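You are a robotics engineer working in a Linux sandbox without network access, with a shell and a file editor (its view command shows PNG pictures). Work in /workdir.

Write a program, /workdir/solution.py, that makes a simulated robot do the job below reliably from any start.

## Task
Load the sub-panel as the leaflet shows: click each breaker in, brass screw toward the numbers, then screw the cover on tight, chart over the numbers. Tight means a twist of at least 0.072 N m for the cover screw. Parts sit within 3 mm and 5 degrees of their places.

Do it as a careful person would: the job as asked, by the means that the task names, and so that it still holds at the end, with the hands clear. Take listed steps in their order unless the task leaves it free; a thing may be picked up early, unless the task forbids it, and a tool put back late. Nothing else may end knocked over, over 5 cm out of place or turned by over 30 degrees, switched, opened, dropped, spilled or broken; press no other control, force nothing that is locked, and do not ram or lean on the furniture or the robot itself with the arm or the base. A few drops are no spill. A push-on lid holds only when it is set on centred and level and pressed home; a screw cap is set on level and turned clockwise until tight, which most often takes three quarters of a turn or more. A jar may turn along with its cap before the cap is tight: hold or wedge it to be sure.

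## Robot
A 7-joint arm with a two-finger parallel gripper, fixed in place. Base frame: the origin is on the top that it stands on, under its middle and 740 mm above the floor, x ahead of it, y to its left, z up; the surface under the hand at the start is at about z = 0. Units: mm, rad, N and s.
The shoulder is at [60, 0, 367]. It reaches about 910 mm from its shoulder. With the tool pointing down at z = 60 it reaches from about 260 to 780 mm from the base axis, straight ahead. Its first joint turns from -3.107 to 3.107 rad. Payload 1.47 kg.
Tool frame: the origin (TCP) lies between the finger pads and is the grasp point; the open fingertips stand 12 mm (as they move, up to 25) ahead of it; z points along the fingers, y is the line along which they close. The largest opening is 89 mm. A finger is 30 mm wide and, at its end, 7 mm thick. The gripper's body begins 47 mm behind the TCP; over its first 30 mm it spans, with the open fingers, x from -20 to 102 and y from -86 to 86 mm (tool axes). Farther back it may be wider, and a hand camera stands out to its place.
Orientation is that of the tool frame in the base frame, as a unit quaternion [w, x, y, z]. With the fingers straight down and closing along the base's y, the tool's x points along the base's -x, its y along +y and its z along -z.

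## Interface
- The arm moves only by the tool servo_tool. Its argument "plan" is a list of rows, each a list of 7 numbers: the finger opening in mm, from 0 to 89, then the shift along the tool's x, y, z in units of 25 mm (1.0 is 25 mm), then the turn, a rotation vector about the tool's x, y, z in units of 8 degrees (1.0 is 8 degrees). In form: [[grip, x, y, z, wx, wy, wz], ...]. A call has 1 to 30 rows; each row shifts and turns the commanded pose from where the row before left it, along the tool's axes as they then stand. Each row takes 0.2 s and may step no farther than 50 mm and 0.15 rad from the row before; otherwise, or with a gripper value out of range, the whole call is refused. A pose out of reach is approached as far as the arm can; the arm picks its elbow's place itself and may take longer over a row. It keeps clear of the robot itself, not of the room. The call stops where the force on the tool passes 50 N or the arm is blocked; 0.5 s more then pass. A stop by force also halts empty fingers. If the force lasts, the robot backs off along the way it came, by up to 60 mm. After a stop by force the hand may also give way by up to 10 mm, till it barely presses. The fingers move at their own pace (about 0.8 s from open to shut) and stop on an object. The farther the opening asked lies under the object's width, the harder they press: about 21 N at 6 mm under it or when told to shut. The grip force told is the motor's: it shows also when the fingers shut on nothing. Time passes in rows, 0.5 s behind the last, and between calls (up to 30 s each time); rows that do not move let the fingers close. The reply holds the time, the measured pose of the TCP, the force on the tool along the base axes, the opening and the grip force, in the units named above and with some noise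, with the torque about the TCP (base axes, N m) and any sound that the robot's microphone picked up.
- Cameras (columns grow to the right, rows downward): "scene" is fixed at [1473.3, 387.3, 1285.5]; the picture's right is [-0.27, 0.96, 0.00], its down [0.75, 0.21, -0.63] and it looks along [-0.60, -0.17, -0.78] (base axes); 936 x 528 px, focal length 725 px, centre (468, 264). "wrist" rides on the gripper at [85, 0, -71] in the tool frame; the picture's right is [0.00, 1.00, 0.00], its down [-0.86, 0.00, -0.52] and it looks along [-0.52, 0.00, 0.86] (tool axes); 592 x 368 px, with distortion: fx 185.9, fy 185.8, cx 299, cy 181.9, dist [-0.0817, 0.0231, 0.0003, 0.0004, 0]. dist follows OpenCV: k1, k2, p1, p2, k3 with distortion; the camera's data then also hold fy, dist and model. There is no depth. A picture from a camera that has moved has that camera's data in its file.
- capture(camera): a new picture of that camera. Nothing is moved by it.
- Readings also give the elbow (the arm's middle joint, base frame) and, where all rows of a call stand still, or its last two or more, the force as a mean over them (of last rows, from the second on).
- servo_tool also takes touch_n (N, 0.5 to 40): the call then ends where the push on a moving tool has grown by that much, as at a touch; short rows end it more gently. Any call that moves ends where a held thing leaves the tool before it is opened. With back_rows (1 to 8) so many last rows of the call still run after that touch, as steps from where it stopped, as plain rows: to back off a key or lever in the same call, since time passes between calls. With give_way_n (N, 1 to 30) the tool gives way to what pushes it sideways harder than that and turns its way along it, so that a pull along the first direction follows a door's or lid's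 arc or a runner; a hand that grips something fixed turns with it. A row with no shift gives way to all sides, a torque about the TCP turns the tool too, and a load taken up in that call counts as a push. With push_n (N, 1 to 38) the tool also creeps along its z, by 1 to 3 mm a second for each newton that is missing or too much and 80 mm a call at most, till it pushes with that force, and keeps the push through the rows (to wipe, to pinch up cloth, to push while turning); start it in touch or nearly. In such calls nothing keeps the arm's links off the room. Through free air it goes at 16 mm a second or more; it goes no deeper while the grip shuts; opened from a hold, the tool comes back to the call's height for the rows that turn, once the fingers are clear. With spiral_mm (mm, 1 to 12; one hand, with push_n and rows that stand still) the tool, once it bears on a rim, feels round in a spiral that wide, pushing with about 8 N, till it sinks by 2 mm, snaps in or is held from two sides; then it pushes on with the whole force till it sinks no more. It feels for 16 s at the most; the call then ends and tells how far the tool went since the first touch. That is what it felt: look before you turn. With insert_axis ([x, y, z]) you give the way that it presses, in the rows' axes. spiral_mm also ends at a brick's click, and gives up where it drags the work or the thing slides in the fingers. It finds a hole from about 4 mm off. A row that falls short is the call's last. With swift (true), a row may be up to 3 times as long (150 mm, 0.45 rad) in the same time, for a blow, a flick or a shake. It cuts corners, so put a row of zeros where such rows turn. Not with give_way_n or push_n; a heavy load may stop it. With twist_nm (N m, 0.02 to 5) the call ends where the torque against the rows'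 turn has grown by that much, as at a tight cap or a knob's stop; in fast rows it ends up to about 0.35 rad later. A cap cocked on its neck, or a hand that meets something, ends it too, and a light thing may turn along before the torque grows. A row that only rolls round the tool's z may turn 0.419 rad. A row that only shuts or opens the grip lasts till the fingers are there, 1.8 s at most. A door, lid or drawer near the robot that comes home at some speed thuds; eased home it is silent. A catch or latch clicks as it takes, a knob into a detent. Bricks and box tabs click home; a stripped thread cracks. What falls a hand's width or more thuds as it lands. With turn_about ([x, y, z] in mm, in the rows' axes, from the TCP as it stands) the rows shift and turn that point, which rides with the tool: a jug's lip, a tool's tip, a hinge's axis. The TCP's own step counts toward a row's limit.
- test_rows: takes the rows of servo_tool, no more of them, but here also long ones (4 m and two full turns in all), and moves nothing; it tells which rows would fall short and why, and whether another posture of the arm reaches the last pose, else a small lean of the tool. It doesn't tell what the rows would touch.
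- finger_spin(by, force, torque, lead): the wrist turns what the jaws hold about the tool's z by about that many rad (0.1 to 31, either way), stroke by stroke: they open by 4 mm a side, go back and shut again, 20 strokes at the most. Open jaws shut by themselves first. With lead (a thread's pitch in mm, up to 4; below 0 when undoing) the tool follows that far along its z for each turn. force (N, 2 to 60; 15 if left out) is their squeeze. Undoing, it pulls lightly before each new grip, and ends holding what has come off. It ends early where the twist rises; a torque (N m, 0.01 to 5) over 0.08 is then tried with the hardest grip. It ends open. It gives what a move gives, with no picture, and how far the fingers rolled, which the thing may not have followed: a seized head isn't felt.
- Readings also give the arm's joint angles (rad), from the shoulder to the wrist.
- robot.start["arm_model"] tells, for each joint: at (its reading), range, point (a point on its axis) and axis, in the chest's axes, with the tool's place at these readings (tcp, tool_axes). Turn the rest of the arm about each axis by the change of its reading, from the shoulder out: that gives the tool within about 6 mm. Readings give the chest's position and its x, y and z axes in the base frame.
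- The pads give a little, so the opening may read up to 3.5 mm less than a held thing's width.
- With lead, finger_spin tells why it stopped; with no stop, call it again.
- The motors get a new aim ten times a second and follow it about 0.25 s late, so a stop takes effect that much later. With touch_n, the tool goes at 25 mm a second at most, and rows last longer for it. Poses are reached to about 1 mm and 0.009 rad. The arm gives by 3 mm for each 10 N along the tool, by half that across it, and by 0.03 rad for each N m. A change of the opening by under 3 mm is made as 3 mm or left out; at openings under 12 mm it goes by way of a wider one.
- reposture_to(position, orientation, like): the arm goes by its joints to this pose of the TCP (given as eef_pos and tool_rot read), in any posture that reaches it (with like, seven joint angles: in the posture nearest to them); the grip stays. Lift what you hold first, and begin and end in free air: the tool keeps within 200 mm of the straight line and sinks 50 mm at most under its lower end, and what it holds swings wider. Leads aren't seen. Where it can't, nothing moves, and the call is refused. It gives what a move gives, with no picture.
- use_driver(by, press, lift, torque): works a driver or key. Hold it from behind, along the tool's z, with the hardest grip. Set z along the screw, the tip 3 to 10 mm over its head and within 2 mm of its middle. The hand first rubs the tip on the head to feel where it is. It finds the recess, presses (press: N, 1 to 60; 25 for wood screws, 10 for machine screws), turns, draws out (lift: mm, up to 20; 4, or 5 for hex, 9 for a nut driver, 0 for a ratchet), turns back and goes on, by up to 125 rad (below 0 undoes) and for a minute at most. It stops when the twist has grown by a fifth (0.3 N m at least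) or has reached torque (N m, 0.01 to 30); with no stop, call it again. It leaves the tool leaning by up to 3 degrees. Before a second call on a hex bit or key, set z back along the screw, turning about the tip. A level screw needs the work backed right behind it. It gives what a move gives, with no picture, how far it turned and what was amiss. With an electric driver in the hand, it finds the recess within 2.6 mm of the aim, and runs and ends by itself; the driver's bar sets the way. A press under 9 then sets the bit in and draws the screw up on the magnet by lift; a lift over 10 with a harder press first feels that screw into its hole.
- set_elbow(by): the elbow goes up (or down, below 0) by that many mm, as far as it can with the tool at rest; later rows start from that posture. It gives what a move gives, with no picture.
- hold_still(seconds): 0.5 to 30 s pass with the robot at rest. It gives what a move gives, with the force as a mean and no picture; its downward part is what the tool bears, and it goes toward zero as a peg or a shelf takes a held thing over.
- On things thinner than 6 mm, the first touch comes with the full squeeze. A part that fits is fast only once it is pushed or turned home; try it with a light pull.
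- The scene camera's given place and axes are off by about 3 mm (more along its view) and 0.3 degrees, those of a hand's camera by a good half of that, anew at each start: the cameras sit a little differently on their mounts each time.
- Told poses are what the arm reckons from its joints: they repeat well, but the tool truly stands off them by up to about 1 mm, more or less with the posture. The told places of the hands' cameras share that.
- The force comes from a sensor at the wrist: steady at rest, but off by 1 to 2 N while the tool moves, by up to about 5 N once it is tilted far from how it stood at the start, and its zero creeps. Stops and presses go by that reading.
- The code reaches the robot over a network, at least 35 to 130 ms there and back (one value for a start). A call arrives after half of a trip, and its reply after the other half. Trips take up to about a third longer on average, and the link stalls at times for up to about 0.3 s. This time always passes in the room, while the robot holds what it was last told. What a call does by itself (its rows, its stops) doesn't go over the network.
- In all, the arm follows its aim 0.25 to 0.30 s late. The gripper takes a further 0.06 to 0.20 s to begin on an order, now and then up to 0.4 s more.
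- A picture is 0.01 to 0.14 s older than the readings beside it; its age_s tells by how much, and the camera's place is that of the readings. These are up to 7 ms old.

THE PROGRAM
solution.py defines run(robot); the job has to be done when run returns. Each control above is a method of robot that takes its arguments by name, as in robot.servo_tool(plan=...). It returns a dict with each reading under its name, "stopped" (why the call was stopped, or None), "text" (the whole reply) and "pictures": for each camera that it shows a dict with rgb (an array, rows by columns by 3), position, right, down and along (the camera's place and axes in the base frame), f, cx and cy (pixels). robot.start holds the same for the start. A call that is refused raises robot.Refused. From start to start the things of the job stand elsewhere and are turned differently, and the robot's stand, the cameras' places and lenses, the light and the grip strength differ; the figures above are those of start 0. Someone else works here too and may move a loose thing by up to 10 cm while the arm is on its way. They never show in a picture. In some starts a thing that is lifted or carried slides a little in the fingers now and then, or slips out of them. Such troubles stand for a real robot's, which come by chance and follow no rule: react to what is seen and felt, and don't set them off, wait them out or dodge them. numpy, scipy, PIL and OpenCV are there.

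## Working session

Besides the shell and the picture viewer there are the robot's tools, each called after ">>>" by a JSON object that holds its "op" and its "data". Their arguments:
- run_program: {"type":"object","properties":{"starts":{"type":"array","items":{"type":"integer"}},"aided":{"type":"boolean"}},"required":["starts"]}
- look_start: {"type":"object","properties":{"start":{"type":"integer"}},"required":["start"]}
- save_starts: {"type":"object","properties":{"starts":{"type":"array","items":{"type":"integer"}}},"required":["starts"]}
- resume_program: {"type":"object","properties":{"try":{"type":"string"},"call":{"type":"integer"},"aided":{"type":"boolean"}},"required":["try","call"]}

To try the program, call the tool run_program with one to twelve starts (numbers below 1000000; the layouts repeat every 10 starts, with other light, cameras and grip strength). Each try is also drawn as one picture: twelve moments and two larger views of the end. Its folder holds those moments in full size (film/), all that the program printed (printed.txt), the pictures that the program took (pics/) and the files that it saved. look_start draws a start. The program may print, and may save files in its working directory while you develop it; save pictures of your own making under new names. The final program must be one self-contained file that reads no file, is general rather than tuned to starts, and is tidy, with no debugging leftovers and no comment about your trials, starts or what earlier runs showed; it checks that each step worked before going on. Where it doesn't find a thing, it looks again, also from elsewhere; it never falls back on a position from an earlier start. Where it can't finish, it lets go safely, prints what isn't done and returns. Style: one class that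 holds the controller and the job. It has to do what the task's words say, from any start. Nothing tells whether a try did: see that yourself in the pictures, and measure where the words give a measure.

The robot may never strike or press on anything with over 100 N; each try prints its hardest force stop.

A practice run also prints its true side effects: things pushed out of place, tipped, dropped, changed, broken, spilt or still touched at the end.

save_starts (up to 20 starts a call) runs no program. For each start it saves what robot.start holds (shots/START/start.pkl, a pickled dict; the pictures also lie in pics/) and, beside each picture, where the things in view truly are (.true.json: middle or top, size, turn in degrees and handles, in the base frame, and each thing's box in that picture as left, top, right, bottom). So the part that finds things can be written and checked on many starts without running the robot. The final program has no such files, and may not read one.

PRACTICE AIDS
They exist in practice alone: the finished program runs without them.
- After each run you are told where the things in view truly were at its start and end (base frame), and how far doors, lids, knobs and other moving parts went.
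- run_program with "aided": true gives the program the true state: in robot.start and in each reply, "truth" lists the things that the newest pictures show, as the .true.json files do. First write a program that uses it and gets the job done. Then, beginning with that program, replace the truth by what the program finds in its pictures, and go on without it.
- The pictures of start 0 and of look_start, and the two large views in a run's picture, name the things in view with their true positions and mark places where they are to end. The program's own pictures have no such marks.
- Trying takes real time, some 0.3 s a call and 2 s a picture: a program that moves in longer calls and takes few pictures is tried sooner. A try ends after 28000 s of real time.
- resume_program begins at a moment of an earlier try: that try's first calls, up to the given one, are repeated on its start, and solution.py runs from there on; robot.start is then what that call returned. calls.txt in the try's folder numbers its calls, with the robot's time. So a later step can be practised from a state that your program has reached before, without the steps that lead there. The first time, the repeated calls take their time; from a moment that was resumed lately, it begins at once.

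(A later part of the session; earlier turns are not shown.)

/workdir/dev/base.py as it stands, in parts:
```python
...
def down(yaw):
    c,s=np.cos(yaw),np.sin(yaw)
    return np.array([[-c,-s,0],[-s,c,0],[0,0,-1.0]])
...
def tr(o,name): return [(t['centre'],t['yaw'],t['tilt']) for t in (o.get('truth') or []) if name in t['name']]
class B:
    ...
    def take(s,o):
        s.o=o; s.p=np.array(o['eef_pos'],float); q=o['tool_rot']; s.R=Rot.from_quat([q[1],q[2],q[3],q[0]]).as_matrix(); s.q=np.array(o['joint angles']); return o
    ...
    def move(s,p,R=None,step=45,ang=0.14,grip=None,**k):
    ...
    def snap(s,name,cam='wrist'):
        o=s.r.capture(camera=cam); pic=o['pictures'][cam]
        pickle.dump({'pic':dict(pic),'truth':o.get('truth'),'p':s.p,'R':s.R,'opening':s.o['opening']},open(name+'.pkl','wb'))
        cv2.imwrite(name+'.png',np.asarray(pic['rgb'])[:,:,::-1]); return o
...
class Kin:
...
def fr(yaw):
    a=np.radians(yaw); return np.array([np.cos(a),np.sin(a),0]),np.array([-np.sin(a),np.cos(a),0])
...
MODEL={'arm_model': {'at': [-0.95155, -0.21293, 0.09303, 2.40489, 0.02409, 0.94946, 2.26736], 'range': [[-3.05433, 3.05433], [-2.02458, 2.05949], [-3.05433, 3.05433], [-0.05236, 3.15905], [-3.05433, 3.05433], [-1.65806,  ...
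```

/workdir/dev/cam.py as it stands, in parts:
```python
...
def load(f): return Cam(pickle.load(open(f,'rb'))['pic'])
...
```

```bash
cd /workdir && ls && ls runs dev && cat dev/base.py && cat dev/cam.py && cat dev/mont.py dev/crop.py
```

```text
dev
pics
runs
shots
solution.py
start0
v
dev:
base.py
cam.py
crop.py
mont.py

runs:
002_start1
003_start0
004_start0
005_start0
006_start4
007_start0
007_start5
008_start0
009_start0
010_start0
import numpy as np, cv2, time, pickle
from scipy.spatial.transform import Rotation as Rot

def unit(v):
    v=np.asarray(v,float); return v/np.linalg.norm(v)
def down(yaw):
    c,s=np.cos(yaw),np.sin(yaw)
    return np.array([[-c,-s,0],[-s,c,0],[0,0,-1.0]])
def rv(axis,a): return Rot.from_rotvec(unit(axis)*a).as_matrix()
CAM=np.array([85,0,-71.]); ALONG=np.array([-0.5167,0,0.8562])
STD=('stopped','text','t','eef_pos','tool_rot','ft_force','torque','opening','grasp_force','joint angles','elbow',"joints allow a turn about the tool's z of",'chest position','chest axes','truth','pictures')
def extra(o): return {k:v for k,v in o.items() if k not in STD and not k.startswith("stopped")} or ""
def tip(g): return float(np.interp(g,[0,8,20,30,45,60,75,89],[24.2,25,25.3,24.9,23.8,21.3,17.2,12.2]))
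def tr(o,name): return [(t['centre'],t['yaw'],t['tilt']) for t in (o.get('truth') or []) if name in t['name']]
class B:
    def still(s,t=0.5):
        o=s.take(s.r.hold_still(seconds=t)); print('still F',o['ft_force'],'T',o['torque'],o['opening'],o['grasp_force'],extra(o)); return o
    def __init__(s,robot):
        s.r=robot; s.grip=robot.start['opening']; s.take(robot.start); s.n=0; s.cp=s.p.copy(); s.cR=s.R.copy()
    def take(s,o):
        s.o=o; s.p=np.array(o['eef_pos'],float); q=o['tool_rot']; s.R=Rot.from_quat([q[1],q[2],q[3],q[0]]).as_matrix(); s.q=np.array(o['joint angles']); return o
    def rows(s,p,R,step=45,ang=0.14,p0=None,R0=None,grip=None):
        p0=s.cp if p0 is None else p0; R0=s.cR if R0 is None else R0
        d=np.asarray(p,float)-p0; w=Rot.from_matrix(R0.T@R).as_rotvec()
        n=int(max(1,np.ceil(np.linalg.norm(d)/step),np.ceil(np.linalg.norm(w)/ang)))
        out=[]; Rc=R0; dR=Rot.from_rotvec(w/n).as_matrix()
        for i in range(n):
            out.append([s.grip if grip is None else grip,*(Rc.T@d/n/25),*(w/n/np.radians(8))]); Rc=Rc@dR
        return [[float(x) for x in r] for r in out]
    def move(s,p,R=None,step=45,ang=0.14,grip=None,**k):
        R=s.cR if R is None else R
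        if grip is not None: s.grip=grip
        rows=s.rows(p,R,step,ang)
        while rows:
            o=s.take(s.r.servo_tool(plan=rows[:30],**k)); rows=rows[30:]
            if o['stopped']: print('STOP',o['stopped'][:150]); break
        s.cp=np.array(p,float); s.cR=R
        if o['stopped'] or 'push_n' in k or 'give_way_n' in k or np.linalg.norm(s.p-p)>8: s.cp=s.p.copy(); s.cR=s.R.copy()
        print('move',np.round(p,1),'->',s.p,'ang',round(np.degrees(Rot.from_matrix(R.T@s.R).magnitude()),2),'F',o['ft_force'],'T',o['torque'],'o',o['opening'],o['grasp_force'],extra(o))
        return o
    def setgrip(s,g):
        s.grip=g; o=s.take(s.r.servo_tool(plan=[[g,0,0,0,0,0,0]])); print('grip',g,o['opening'],o['grasp_force']); return o
    def snap(s,name,cam='wrist'):
        o=s.r.capture(camera=cam); pic=o['pictures'][cam]
        pickle.dump({'pic':dict(pic),'truth':o.get('truth'),'p':s.p,'R':s.R,'opening':s.o['opening']},open(name+'.pkl','wb'))
        cv2.imwrite(name+'.png',np.asarray(pic['rgb'])[:,:,::-1]); return o
    def view(s,target,dist,yaw,pitch=0):
        # camera at dist from target; pitch 0 = tool straight down
        R=down(yaw)@rv([0,1,0],pitch)
        a=R@ALONG; c=np.asarray(target,float)-a*dist
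        return c-R@CAM,R

class Kin:
    def __init__(s,start):
        m=start['arm_model']; s.q0=np.array(m['at']); s.lim=np.array(m['range'])
        o=np.array(start['chest position'],float); A=np.array(start['chest axes'],float)
        s.pt=np.array(m['point'])@A+o; s.ax=np.array(m['axis'])@A; s.ax/=np.linalg.norm(s.ax,axis=1)[:,None]
        s.tp=np.array(m['tcp'])@A+o; U,_,V=np.linalg.svd((np.array(m['tool_axes'])@A).T); s.tR=U@V
        s.K=[np.array([[0,-a[2],a[1]],[a[2],0,-a[0]],[-a[1],a[0],0]]) for a in s.ax]; s.K2=[k@k for k in s.K]
    def fk(s,q):
        R=np.eye(3); t=np.zeros(3); P=np.zeros((7,3)); A=np.zeros((7,3))
        for i in range(7):
            P[i]=R@s.pt[i]+t; A[i]=R@s.ax[i]; d=q[i]-s.q0[i]
            R=R@(np.eye(3)+np.sin(d)*s.K[i]+(1-np.cos(d))*s.K2[i]); t=P[i]-R@s.pt[i]
        return R@s.tp+t,R@s.tR,P,A
    def ik(s,p,R,q,n=60):
        q=np.array(q,float)
        for it in range(n):
            tp,tR,P,A=s.fk(q); e=np.r_[(p-tp)/300,Rot.from_matrix(R@tR.T).as_rotvec()]
            J=np.r_[np.cross(A,tp-P).T/300,A.T]
            J=np.r_[J,[[0,0,0.05,0,0,0,0]]]; e2=np.r_[e,-0.05*q[2]]
            dq=np.linalg.solve(J.T@J+1e-4*np.eye(7),J.T@e2); dq*=min(1,0.5/(np.abs(dq).max()+1e-9))
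            q=q+dq; q[6]=(q[6]+np.pi)%(2*np.pi)-np.pi; q=np.clip(q,s.lim[:,0]+.03,s.lim[:,1]-.03)
            if np.abs(dq).max()<1e-3: break
        return q,np.linalg.norm(e)
    def nice(s,p,R):
        az=np.arctan2(p[1],p[0]-60); best=None
        for q7 in (-2,0,2):
            q,e=s.ik(np.asarray(p,float),R,[az,0.2,0,1.9,0,1.0,q7])
            if best is None or e<best[1]-1e-3: best=(q,e)
            if e<2e-3: break
        return best
def quat(R):
    q=Rot.from_matrix(R).as_quat(); return [float(q[3]),float(q[0]),float(q[1]),float(q[2])]
def goto(b,p,R):
    if not hasattr(b,'k'): b.k=Kin(b.r.start)
    q,e=b.k.nice(p,R); t=b.o['t']
    o=b.take(b.r.reposture_to(position=[float(x) for x in p],orientation=quat(R),like=[float(x) for x in q]))
    b.cp=np.array(p,float); b.cR=R
    print('goto',np.round(p,1),'->',b.p,'ang',round(np.degrees(Rot.from_matrix(R.T@b.R).magnitude()),2),'e',round(e,4),'dq',np.round(b.q-q,2),'q',b.q,'dt',round(o['t']-t,1),o['stopped']); return o
def fr(yaw):
    a=np.radians(yaw); return np.array([np.cos(a),np.sin(a),0]),np.array([-np.sin(a),np.cos(a),0])
Z=np.array([0,0,1.])
MODEL={'arm_model': {'at': [-0.95155, -0.21293, 0.09303, 2.40489, 0.02409, 0.94946, 2.26736], 'range': [[-3.05433, 3.05433], [-2.02458, 2.05949], [-3.05433, 3.05433], [-0.05236, 3.15905], [-3.05433, 3.05433], [-1.65806, 3.10669], [-3.05433, 3.05433]], 'point': [[60.0, 0.0, 0.0], [60.0, 0.0, 0.0], [24.1, 50.4, 286.4], [57.7, 11.6, 297.5], [266.6, -235.4, 160.9], [266.6, -235.4, 160.9], [315.3, -293.7, 63.9]], 'axis': [[0.0, 0.0, 1.0], [0.8143, 0.5805, 0.0], [-0.1227, 0.1721, 0.9774], [0.758, 0.6519, -0.0196], [0.5213, -0.6236, -0.5826], [0.7672, 0.6414, 0.0], [-0.0003, 0.0003, -1.0]], 'slides': [False, False, False, False, False, False, False], 'tcp': [315.3, -293.6,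 -85.9], 'tool_axes': [[-1.0, 0.0003, 0.0003], [0.0003, 1.0, 0.0003], [-0.0003, 0.0003, -1.0]]}, 'chest position': [-0.1, -0.0, 367.0], 'chest axes': [[1.0, 0.0002, 0.0], [-0.0002, 1.0, 0.0], [0.0, 0.0, 1.0]]}
import numpy as np, cv2, pickle
class Cam:
    def __init__(s,pic):
        s.rgb=np.asarray(pic['rgb']); s.p=np.array(pic['position'],float)
        M=np.array([pic['right'],pic['down'],pic['along']],float); U,_,V=np.linalg.svd(M); s.M=U@V
        s.K=np.array([[pic['f'],0,pic['cx']],[0,pic.get('fy',pic['f']),pic['cy']],[0,0,1]]); s.d=np.array(pic.get('dist',[0]*5),float)
    def proj(s,P):
        Q=(np.asarray(P,float)-s.p)@s.M.T; x=Q[...,0]/Q[...,2]; y=Q[...,1]/Q[...,2]; r=x*x+y*y
        k1,k2,p1,p2,k3=s.d; g=1+r*(k1+r*(k2+r*k3))
        return np.stack([s.K[0,0]*(x*g+2*p1*x*y+p2*(r+2*x*x))+s.K[0,2],s.K[1,1]*(y*g+p1*(r+2*y*y)+2*p2*x*y)+s.K[1,2]],-1)
    def ray(s,uv):
        n=cv2.undistortPointsIter(np.array(uv,float).reshape(-1,1,2),s.K,s.d,None,None,(3,50,1e-9)).reshape(-1,2)
        v=np.c_[n,np.ones(len(n))]@s.M; return (v/np.linalg.norm(v,axis=1,keepdims=True)).squeeze()
    def ortho(s,o,ex,ey,xr,yr,res,grid=10):
        xs=np.arange(xr[0],xr[1],res); ys=np.arange(yr[1],yr[0],-res)
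        P=np.asarray(o,float)+xs[None,:,None]*np.asarray(ex)+ys[:,None,None]*np.asarray(ey)
        uv=s.proj(P).astype(np.float32)
        im=cv2.remap(s.rgb[:,:,::-1].copy(),uv[...,0],uv[...,1],cv2.INTER_CUBIC)
        im=(255*(im/255.)**0.6).astype(np.uint8)
        if grid:
            for x in range(int(np.ceil(xr[0]/grid))*grid,int(xr[1]),grid):
                for y in range(int(np.ceil(yr[0]/grid))*grid,int(yr[1]),grid):
                    cv2.circle(im,(int(round((x-xr[0])/res)),int(round((yr[1]-y)/res))),1,(0,255,0) if x%50 or y%50 else (255,0,255),-1)
        return im
def load(f): return Cam(pickle.load(open(f,'rb'))['pic'])
def tri(cs,uvs):
    A=np.zeros((3,3)); b=np.zeros(3)
    for c,uv in zip(cs,uvs):
        v=c.ray(uv); Q=np.eye(3)-np.outer(v,v); A+=Q; b+=Q@c.p
    P=np.linalg.solve(A,b); return P,[np.round(c.proj(P)-uv,2) for c,uv in zip(cs,uvs)]
def fr(yaw):
    a=np.radians(yaw); return np.array([np.cos(a),np.sin(a),0]),np.array([-np.sin(a),np.cos(a),0])
import cv2,numpy as np,sys,glob
d=sys.argv[1]; out=sys.argv[2]; sc=float(sys.argv[3]); cols=int(sys.argv[4]); names=sys.argv[5:]
ims=[]
for n in names:
    fs=sorted(glob.glob(f'{d}/{n}.png'))
    for f in fs:
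        im=cv2.resize(cv2.imread(f),None,fx=sc,fy=sc,interpolation=cv2.INTER_CUBIC)
        cv2.putText(im,f.split('/')[-1][:-4],(4,16),0,0.55,(0,255,0),1); ims.append(im)
h=max(i.shape[0] for i in ims); w=max(i.shape[1] for i in ims)
ims=[cv2.copyMakeBorder(i,0,h-i.shape[0],0,w-i.shape[1],0) for i in ims]
while len(ims)%cols: ims.append(np.zeros_like(ims[0]))
cv2.imwrite(out,np.vstack([np.hstack(ims[i:i+cols]) for i in range(0,len(ims),cols)]))
import cv2,numpy as np,glob,pickle,sys
sys.path.insert(0,'dev')
from cam import *
d0,out,half,sc,cols=sys.argv[1],sys.argv[2],int(sys.argv[3]),float(sys.argv[4]),int(sys.argv[5]); ims=[]
for n in sys.argv[6:]:
  for f in sorted(glob.glob(f'{d0}/{n}.pkl')):
    d=pickle.load(open(f,'rb'))
    c=Cam(d['pic']); u,v=c.proj(d['p']+d['R'][:,2]*20).astype(int)
    im=cv2.copyMakeBorder(c.rgb[:,:,::-1],500,500,500,500,0)[v+500-half:v+500+half,u+500-half:u+500+half]
    im=cv2.resize(im,None,fx=sc,fy=sc,interpolation=cv2.INTER_CUBIC); im=(255*(im/255.)**0.7).astype(np.uint8)
    cv2.putText(im,f.split('/')[-1][:-4],(4,16),0,0.55,(0,255,0),1); ims.append(im)
while len(ims)%cols: ims.append(ims[0]*0)
cv2.imwrite(out,np.vstack([np.hstack(ims[i:i+cols]) for i in range(0,len(ims),cols)]))
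```

```bash
cd /workdir && sed -n '/^def run/,$p' solution.py; cat runs/010_start0/calls.txt | tail -30; ls runs/010_start0
```

```text
def run(robot):
    b=B(robot); r=np.radians; b.k=Kin(MODEL)
    u,v=fr(230); h=np.array([435.2,-341.8,0])
    a=r(62); zt=-(u*np.sin(a)+Z*np.cos(a)); xt=-u*np.cos(a)+Z*np.sin(a); R=np.c_[xt,np.cross(zt,xt),zt]
    p=h+Z*0.7-u*2.5-zt*25.2+xt*15
    b.move(b.cp+Z*80)
    goto(b,p+Z*100,R); b.move(p+Z*25); b.snap('s4'); b.move(p-Z*4,step=1,touch_n=2); print('dz',b.p-p); b.move(b.p+Z*0.5); pg=b.p.copy(); b.snap('s5'); b.setgrip(0); b.snap('s5b'); b.move(p+Z*100); b.snap('s6')
    ax=-(u*np.cos(r(10))+Z*np.sin(r(10))); tp=h+Z*4.4+ax*16
    tl=R.T@(tp-pg); al=R.T@ax; print('in hand',tl,al)
    hole=np.array([240.,-106.2,8]); 
    R2=down(r(225))@rv([0,1,0],np.arctan2(-al[0],al[2])); print(R2@al)
    goto(b,hole+Z*150-R2@tl,R2); b.move(hole+Z*30-R2@tl); b.snap('s7'); b.move(hole+Z*4-R2@tl,step=8); b.snap('s8')
    b.move(hole-Z*10-R2@tl,step=1,touch_n=1.5); print('tip',b.p+b.R@tl); b.snap('s9')
    if (b.p+b.R@tl)[2]>5:
        o=b.move(b.cp,push_n=4,spiral_mm=3,insert_axis=[float(x) for x in al]); print('tip',b.p+b.R@tl); b.snap('s10')
    b.setgrip(24); b.move(b.cp+Z*50); print(tr(b.snap('s11'),'screw'))
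    R=down(r(225)); b.move(hole+Z*55,R); b.snap('s12'); b.move(hole+Z*(25.2+2),step=5); b.snap('s13'); b.setgrip(0); b.move(hole+Z*80); b.snap('s14')
    ex,ey=fr(45); L=np.array([604.8,88.5,66])+ey*93.5
    b.move(hole+Z*160); goto(b,L+Z*90,R); b.move(L+Z*50); b.snap('s15')
    b.move(L+Z*25,step=1,touch_n=1.5); b.snap('s16'); b.move(b.cp,push_n=4,spiral_mm=3); b.snap('s17')
36 51.1 s servo_tool
37 52.2 s servo_tool
38 54.4 s reposture_to
39 55.5 s servo_tool
40 55.6 s capture
41 61.7 s servo_tool
42 62.5 s servo_tool
43 62.5 s capture
44 63.7 s servo_tool
45 63.8 s capture
46 65.0 s servo_tool
47 65.0 s capture
48 68.5 s reposture_to
49 69.7 s servo_tool
50 69.7 s capture
51 71.2 s servo_tool
52 71.3 s capture
53 73.8 s servo_tool
54 73.8 s capture
55 74.8 s servo_tool
56 75.9 s servo_tool
57 76.0 s capture
58 77.2 s servo_tool
59 77.2 s capture
60 79.0 s servo_tool
61 79.1 s capture
62 80.3 s servo_tool
63 81.6 s servo_tool
64 81.7 s capture
65 82.7 s servo_tool
calls.txt
film
film.png
pics
printed.txt
s11.pkl
s11.png
s12.pkl
s12.png
s13.pkl
s13.png
s14.pkl
s14.png
s4.pkl
s4.png
s5.pkl
s5.png
s5b.pkl
s5b.png
s6.pkl
s6.png
s7.pkl
s7.png
s8.pkl
s8.png
s9.pkl
s9.png
solution.py
```

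```bash
cd /workdir && python dev/crop.py runs/010_start0 v/a.png 50 4 4 s4 s5 s5b s6 s7 s8 s9 s11 s12 s13 s14 && tail -20 runs/010_start0/printed.txt | cut -c1-250; cat shots/0/pics/*wrist*.true.json | head -c 1500
```

```text
grip 0 9.0 21.1
move [ 240.  -106.2   88. ] -> [ 239.7 -105.8   88. ] ang 0.26 F [-0.2, -0.1, 0.1] T [0.02, -0.03, -0.02] o 9.0 21.1 
move [ 240.  -106.2  168. ] -> [ 239.2 -106.1  168. ] ang 0.18 F [-0.1, -0.5, 0.1] T [0.07, -0.01, -0.01] o 9.0 20.7 
Traceback (most recent call last):
  File "solution.py", line 113, in run
    b.move(hole+Z*160); goto(b,L+Z*90,R); b.move(L+Z*50); b.snap('s15')
                        ~~~~^^^^^^^^^^^^
  File "solution.py", line 88, in goto
    o=b.take(b.r.reposture_to(position=[float(x) for x in p],orientation=quat(R),like=[float(x) for x in q]))
             ~~~~~~~~~~~~~~~~^^^^^^^^^^^^^^^^^^^^^^^^^^^^^^^^^^^^^^^^^^^^^^^^^^^^^^^^^^^^^^^^^^^^^^^^^^^^^^^
Refused: it found no way there; nothing moved
{"time_s": 0.0, "things": [{"name": "grey sub-panel", "centre": [605.0, 89.0, 33.0], "size": [330.0, 210.0, 66.0], "yaw": 45.0, "tilt": 0, "foot_top_z": [0.0, 66.0], "box": [372, 171, 516, 288]}, {"name": "sub-panel cover", "centre": [741.0, 437.0, 29.0], "size": [336.0, 216.0, 26.0], "yaw": 119.0, "tilt": 0, "foot_top_z": [16.0, 42.0], "box": [471, 229, 618, 302]}, {"name": "twenty amp breaker", "centre": [294.0, -316.0, 12.0], "size": [25.0, 75.0, 73.0], "yaw": -46.0, "tilt": 90, "foot_top_z": [0.0, 25.0], "box": [255, 91, 306, 143]}, {"name": "ground fault breaker", "centre": [362.0, -12.0, 12.0], "size": [25.0, 75.0, 73.0], "yaw": 56.0, "tilt": 90, "foot_top_z": [0.0, 25.0], "box": [418, 130, 470, 175]}, {"name": "ground fault breaker", "centre": [339.0, 141.0, 12.0], "size": [25.0, 75.0, 73.0], "yaw": 40.0, "tilt":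 90, "foot_top_z": [0.0, 25.0], "box": [490, 121, 550, 166]}, {"name": "fifteen amp breaker", "centre": [460.0, 206.0, 12.0], "size": [25.0, 75.0, 73.0], "yaw": 157.0, "tilt": 90, "foot_top_z": [0.0, 25.0], "box": [491, 171, 543, 205]}, {"name": "twenty amp breaker", "centre": [530.0, -163.0, 12.0], "size": [25.0, 75.0, 73.0], "yaw": 58.0, "tilt": 90, "foot_top_z": [0.0, 25.0], "box": [338, 200, 376, 234]}, {"name": "fifteen amp breaker", "centre": [357.0, -209.0, 12.0], "size": [25.0, 75.0, 73.0], "yaw": -41.0, "tilt": 90, "foot_top_z": [0.0, 25.0], "box": [315, 127, 363, 173]}, {"name": "ground fault breaker", "centre": [185.0, -74.0, 37.0], "size": [25.0, 75
```

View /workdir/v/a.png

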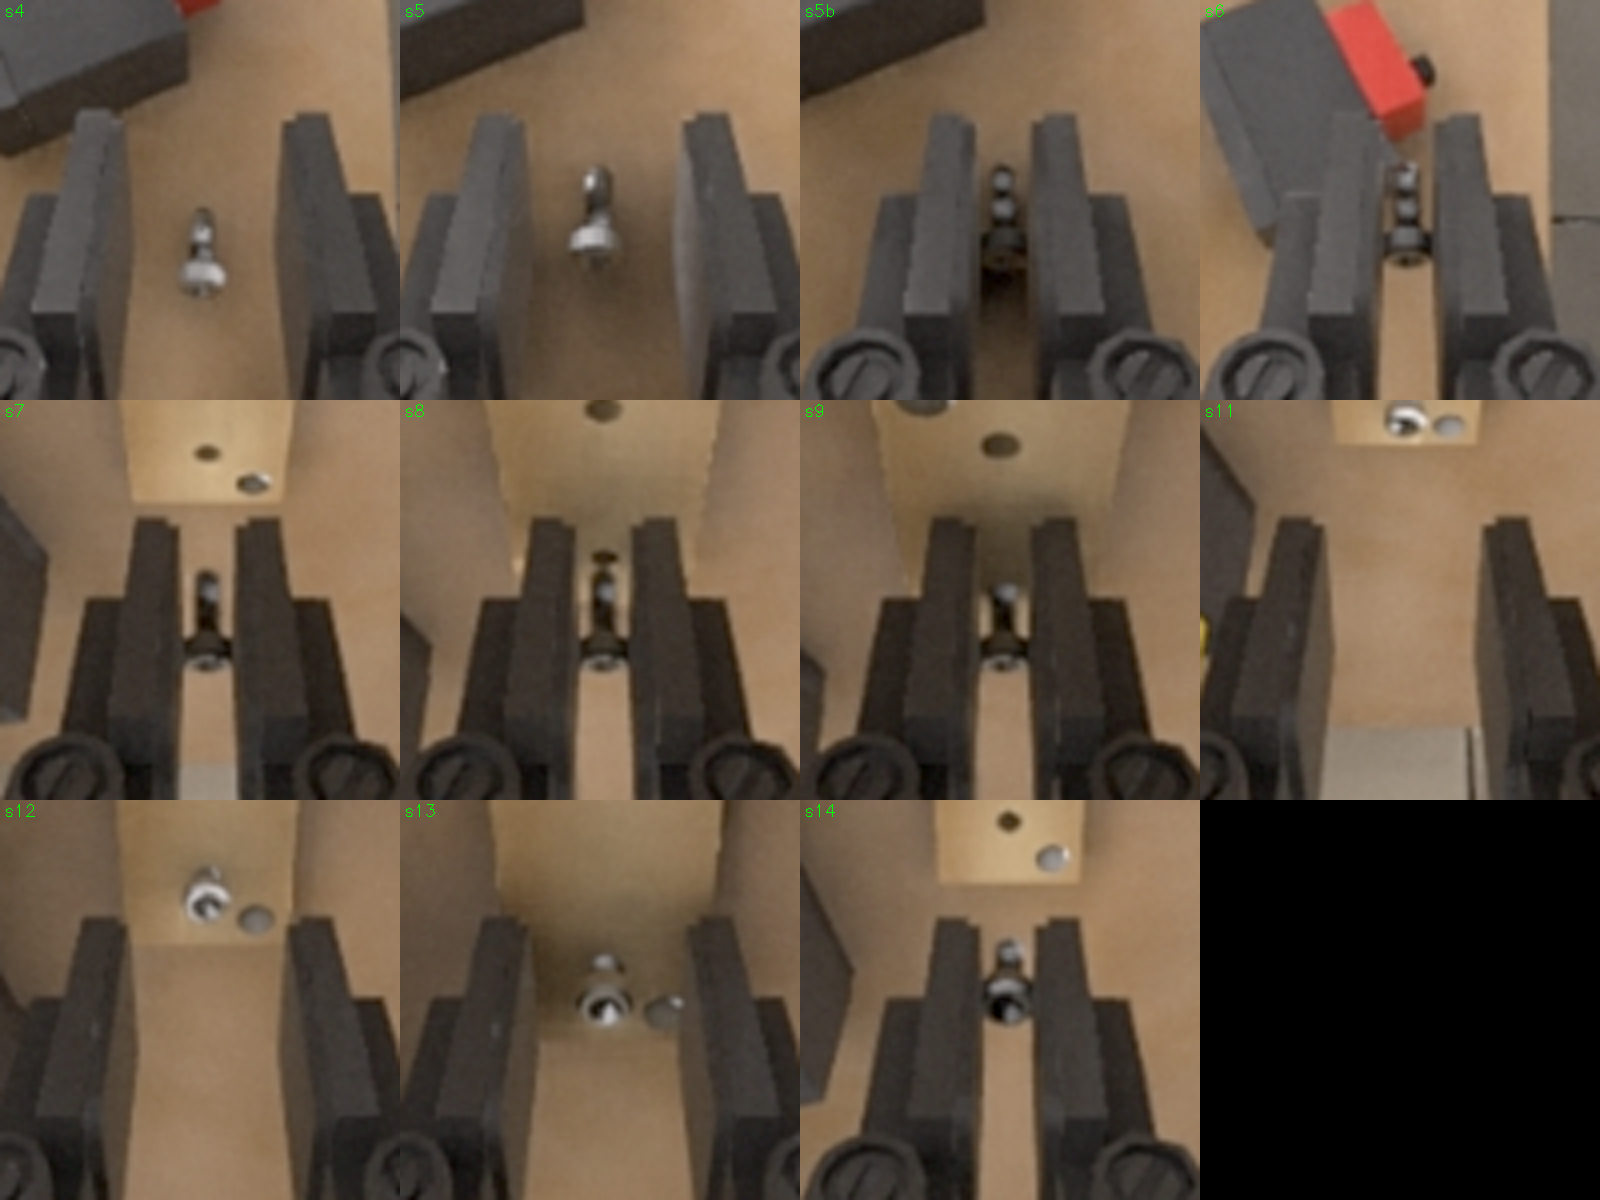

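View /workdir/start0/pics/000_scene.png

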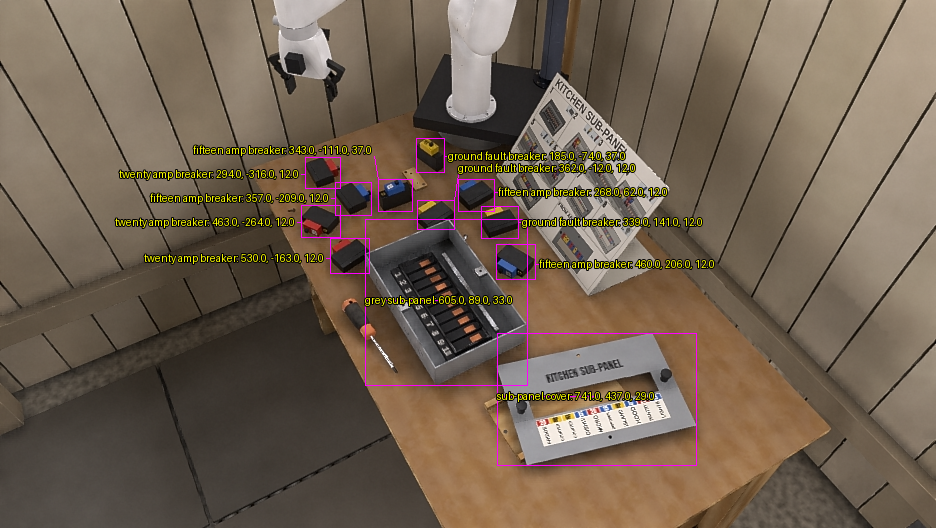

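```bash
cd /workdir && cat dev/base.py > solution.py && cat >> solution.py <<'EOF'
def run(robot):
    b=B(robot); r=np.radians; b.k=Kin(MODEL); b.grip=0
    R=down(r(225)); b.cR=R; b.cp=np.array([240.,-106.2,168]); print(b.q)
    ex,ey=fr(45); L=np.array([604.8,88.5,66])+ey*93.5
    b.move(L+Z*110,R); print(b.q); b.move(L+Z*110,down(r(160))); print(b.q);  b.move(L+Z*50); b.snap('s15')
    b.move(L+Z*25,step=1,touch_n=1.5); b.snap('s16'); o=b.move(b.cp,push_n=4,spiral_mm=3); print(o['text']); b.snap('s17')
    for i in range(3):
        o=b.take(robot.finger_spin(by=12,force=15,torque=0.075,lead=0.8)); print(o['text']); b.snap(f's2{i}')
EOF
```

```text
(no output)
```

>>> {"op": "resume_program", "data": {"try": "010_start0", "call": 65, "aided": true}}

```text
start 0: the program ran to its end; ended at 252 s after 14 calls; force stops 0; side effects: subpanel is still touched; picture: runs/011_start0/film.png
truly, at the start (base frame, mm): grey sub-panel middle [605.0, 89.0, 33.0], turned 45.0 degrees; sub-panel cover middle [741.0, 437.0, 29.0], turned 119.0 degrees; twenty amp breaker middle [294.0, -316.0, 12.0], turned -46.0 degrees; ground fault breaker middle [362.0, -12.0, 12.0], turned 56.0 degrees; ground fault breaker middle [339.0, 141.0, 12.0], turned 40.0 degrees; fifteen amp breaker middle [460.0, 206.0, 12.0], turned 157.0 degrees; twenty amp breaker middle [530.0, -163.0, 12.0], turned 58.0 degrees; fifteen amp breaker middle [357.0, -209.0, 12.0], turned -41.0 degrees; ground fault breaker middle [185.0, -74.0, 37.0], turned -30.0 degrees; fifteen amp breaker middle [268.0, 62.0, 12.0], turned 53.0 degrees; twenty amp breaker middle [463.0, -264.0, 12.0], turned 166.0 degrees; fifteen amp breaker middle [343.0, -111.0, 37.0], turned 43.0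 degrees; cover screw middle [436.0, -345.0, 4.0], turned -75.0 degrees; cover screw middle [408.0, 82.0, 4.0], turned 0.0 degrees
truly, at the end (base frame, mm): grey sub-panel middle [605.0, 89.0, 33.0], turned 45.0 degrees; sub-panel cover middle [741.0, 437.0, 29.0], turned 119.0 degrees; twenty amp breaker middle [294.0, -316.0, 12.0], turned -46.0 degrees; ground fault breaker middle [362.0, -12.0, 12.0], turned 56.0 degrees; ground fault breaker middle [339.0, 141.0, 12.0], turned 40.0 degrees; fifteen amp breaker middle [460.0, 206.0, 12.0], turned 157.0 degrees; twenty amp breaker middle [530.0, -163.0, 12.0], turned 58.0 degrees; fifteen amp breaker middle [357.0, -209.0, 12.0], turned -41.0 degrees; ground fault breaker middle [185.0, -74.0, 37.0], turned -30.0 degrees; fifteen amp breaker middle [268.0, 62.0, 12.0], turned 53.0 degrees; twenty amp breaker middle [463.0, -264.0, 12.0], turned 166.0 degrees; fifteen amp breaker middle [578.0, 62.0, 53.0], turned 45.0 degrees; cover screw middle [540.0, 154.0, 63.0], turned 39.0 degrees; cross screwdriver middle [727.0, -30.0, 15.0], turned 51.0 degrees; leaflet middle [277.0, 314.0, 133.0], turned 43.0 degrees
 9.0 21.3 
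STOP stopped in row 24: the force on the tool changed by as much as was asked; the commanded pose now lies on the row's line, as far along as the tool got
move [538.7 154.6  91. ] -> [539.1 153.6  93.9] ang 0.3 F [-0.3, -0.5, 0.1] T [0.01, -0.05, -0.01] o 9.0 20.9 
STOP stopped in row 1: it sank and bears again, or is held from two sides; the commanded pose is now the measured one
move [539.1 153.6  93.9] -> [538.9 153.5  93.8] ang 0.43 F [0.2, -0.1, 0.9] T [0.02, -0.08, -0.02] o 9.0 20.9 {'mean force': [-0.71, -0.72, 3.96], 'the tool went since the first touch': [-0.2, -0.1, -0.1]}
t: 98.1
eef_pos: [538.9, 153.5, 93.8]
tool_rot: [0.0, 0.985, -0.174, 0.004]
ft_force: [0.2, -0.1, 0.9]
mean force: [-0.71, -0.72, 3.96]
torque: [0.02, -0.08, -0.02]
opening: 9.0
grasp_force: 20.9
joint angles: [0.937, 1.353, -1.265, 1.475, -1.824, -1.288, 3.025]
elbow: [271.9, 203.9, 415.0]
joints allow a turn about the tool's z of: [0.0, -6.283]
the tool went since the first touch: [-0.2, -0.1, -0.1]
chest position: [-0.1, -0.0, 367.0]
chest axes: [[1.0, 0.0, 0.0], [0.0, 1.0, 0.0], [0.0, 0.0, 1.0]]
stopped in row 1: it sank and bears again, or is held from two sides; the commanded pose is now the measured one
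t: 145.4
eef_pos: [539.2, 153.6, 91.7]
tool_rot: [0.003, 0.994, 0.106, 0.005]
ft_force: [-0.2, -0.2, 0.4]
mean force: [-0.19, -0.24, 0.34]
torque: [0.03, -0.03, -0.01]
opening: 14.7
grasp_force: 0.0
joint angles: [0.906, 1.283, -1.171, 1.463, -1.923, -1.213, 2.494]
elbow: [275.1, 196.1, 430.9]
chest position: [-0.1, -0.0, 367.0]
chest axes: [[1.0, 0.0, 0.0], [0.0, 1.0, 0.0], [0.0, 0.0, 1.0]]
fingers rolled: 12.008
strokes: 5
t: 204.3
eef_pos: [539.4, 153.4, 91.2]
tool_rot: [0.002, -0.315, 0.949, -0.001]
ft_force: [-0.3, -0.6, 1.0]
mean force: [-0.32, -0.08, 0.8]
torque: [0.02, -0.06, 0.0]
opening: 14.7
grasp_force: 0.0
joint angles: [0.614, 0.997, -0.565, 1.375, -2.55, -0.934, -0.735]
elbow: [296.9, 133.0, 489.1]
chest position: [-0.1, -0.0, 367.0]
chest axes: [[1.0, 0.0, 0.0], [0.0, 1.0, 0.0], [0.0, 0.0, 1.0]]
fingers rolled: 12.008
strokes: 7
t: 252.0
eef_pos: [539.2, 153.4, 91.3]
tool_rot: [0.005, 0.904, 0.428, 0.0]
ft_force: [-0.1, 0.0, 0.8]
mean force: [-0.05, -0.68, 0.44]
torque: [0.07, -0.05, -0.02]
opening: 15.4
grasp_force: 0.0
joint angles: [0.904, 1.29, -1.176, 1.454, -1.92, -1.222, 1.827]
elbow: [275.1, 196.0, 429.1]
chest position: [-0.1, -0.0, 367.0]
chest axes: [[1.0, 0.0, 0.0], [0.0, 1.0, 0.0], [0.0, 0.0, 1.0]]
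fingers rolled: 12.008
strokes: 6
```

```bash
cd /workdir && python dev/crop.py runs/011_start0 v/a.png 60 3.3 3 s15 s16 s17 s20 s21 s22 && head -8 runs/011_start0/printed.txt | cut -c1-250; python -c "
import pickle
for n in 's15 s16 s17 s20 s21 s22'.split():
    d=pickle.load(open(f'runs/011_start0/{n}.pkl','rb')); print(n,[t for t in d['truth'] if 'screw' in t['name']])
"
```

```text
[ 1.089  0.398 -1.88   2.697 -2.501 -0.674  1.018]
move [538.7 154.6 176. ] -> [539.4 154.4 176.3] ang 0.18 F [-0.3, 0.3, 0.1] T [-0.03, -0.07, -0.01] o 9.0 20.5 
[ 0.901  1.129 -1.196  1.407 -2.087 -1.311  2.005]
move [538.7 154.6 176. ] -> [539.3 154.4 176.8] ang 0.32 F [-0.5, -0.1, 0.1] T [0.01, -0.08, -0.01] o 9.0 20.9 
[ 0.951  1.262 -1.377  1.433 -1.909 -1.428  3.06 ]
move [538.7 154.6 116. ] -> [539.6 154.7 116.1] ang 0.3 F [0.2, -0.1, 0.2] T [0.02, 0.04, -0.01] o 9.0 21.3 
STOP stopped in row 24: the force on the tool changed by as much as was asked; the commanded pose now lies on the row's line, as far along as the tool got
move [538.7 154.6  91. ] -> [539.1 153.6  93.9] ang 0.3 F [-0.3, -0.5, 0.1] T [0.01, -0.05, -0.01] o 9.0 20.9 
s15 [{'name': 'cover screw', 'centre': [540.0, 155.0, 90.0], 'size': [9.0, 9.0, 18.0], 'yaw': -36.0, 'tilt': 2, 'foot_top_z': [81.0, 99.0]}, {'name': 'cross screwdriver', 'centre': [727.0, -30.0, 15.0], 'size': [204.0, 34.0, 31.0], 'yaw': 51.0, 'tilt': 0, 'foot_top_z': [0.0, 31.0], 'handles': [[692.0, -74.0, 15.0]]}]
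s16 [{'name': 'cover screw', 'centre': [540.0, 154.0, 68.0], 'size': [9.0, 9.0, 18.0], 'yaw': -35.0, 'tilt': 0, 'foot_top_z': [59.0, 77.0]}, {'name': 'cross screwdriver', 'centre': [727.0, -30.0, 15.0], 'size': [204.0, 34.0, 31.0], 'yaw': 51.0, 'tilt': 0, 'foot_top_z': [0.0, 31.0], 'handles': [[692.0, -74.0, 15.0]]}]
s17 [{'name': 'cover screw', 'centre': [540.0, 154.0, 68.0], 'size': [9.0, 9.0, 18.0], 'yaw': -35.0, 'tilt': 0, 'foot_top_z': [59.0, 77.0]}, {'name': 'cross screwdriver', 'centre': [727.0, -30.0, 15.0], 'size': [204.0, 34.0, 31.0], 'yaw': 51.0, 'tilt': 0, 'foot_top_z': [0.0, 31.0], 'handles': [[692.0, -74.0, 15.0]]}]
s20 [{'name': 'cover screw', 'centre': [540.0, 154.0, 66.0], 'size': [9.0, 9.0, 18.0], 'yaw': 0.0, 'tilt': 0, 'foot_top_z': [57.0, 75.0]}, {'name': 'cross screwdriver', 'centre': [727.0, -30.0, 15.0], 'size': [204.0, 34.0, 31.0], 'yaw': 51.0, 'tilt': 0, 'foot_top_z': [0.0, 31.0], 'handles': [[692.0, -74.0, 15.0]]}]
s21 [{'name': 'cover screw', 'centre': [540.0, 154.0, 65.0], 'size': [9.0, 9.0, 18.0], 'yaw': 25.0, 'tilt': 0, 'foot_top_z': [56.0, 74.0]}, {'name': 'cross screwdriver', 'centre': [727.0, -30.0, 15.0], 'size': [204.0, 34.0, 31.0], 'yaw': 51.0, 'tilt': 0, 'foot_top_z': [0.0, 31.0], 'handles': [[692.0, -74.0, 15.0]]}]
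s22 [{'name': 'cover screw', 'centre': [540.0, 154.0, 63.0], 'size': [9.0, 9.0, 18.0], 'yaw': 39.0, 'tilt': 0, 'foot_top_z': [54.0, 72.0]}, {'name': 'cross screwdriver', 'centre': [727.0, -30.0, 15.0], 'size': [204.0, 34.0, 31.0], 'yaw': 51.0, 'tilt': 0, 'foot_top_z': [0.0, 31.0], 'handles': [[692.0, -74.0, 15.0]]}]
```

View /workdir/v/a.png

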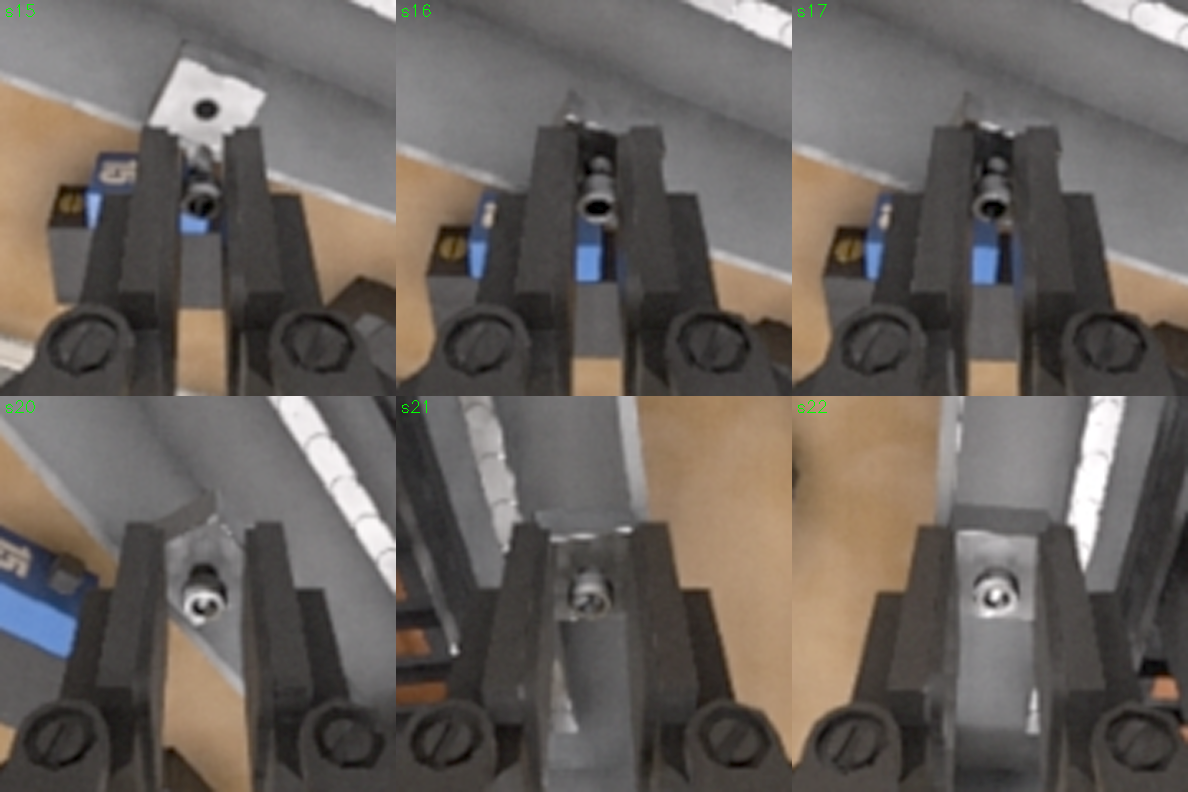

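```bash
cd /workdir && tail -3 runs/011_start0/calls.txt; cat dev/base.py > solution.py && cat >> solution.py <<'EOF'
def run(robot):
    b=B(robot); r=np.radians; b.k=Kin(MODEL); b.grip=15
    def spin(**k):
        o=b.take(robot.finger_spin(**k)); print(k,'|',' | '.join(l for l in o['text'].split('\n') if not l.startswith(('chest','elbow','joint','tool_rot'))))
        print(tr(robot.capture(camera='wrist'),'cover screw'))
    b.move(b.cp+Z*0.7)
    spin(by=20,force=15,torque=0.075,lead=0.8)
    spin(by=6,force=15,torque=0.1,lead=0.8)
    spin(by=3,force=30,torque=0.15,lead=0.8)
    b.cp=b.p.copy(); b.cR=b.R.copy(); b.move(b.cp+Z*50)
EOF
```

```text
77 204.3 s capture
78 252.0 s finger_spin
79 252.1 s capture
```

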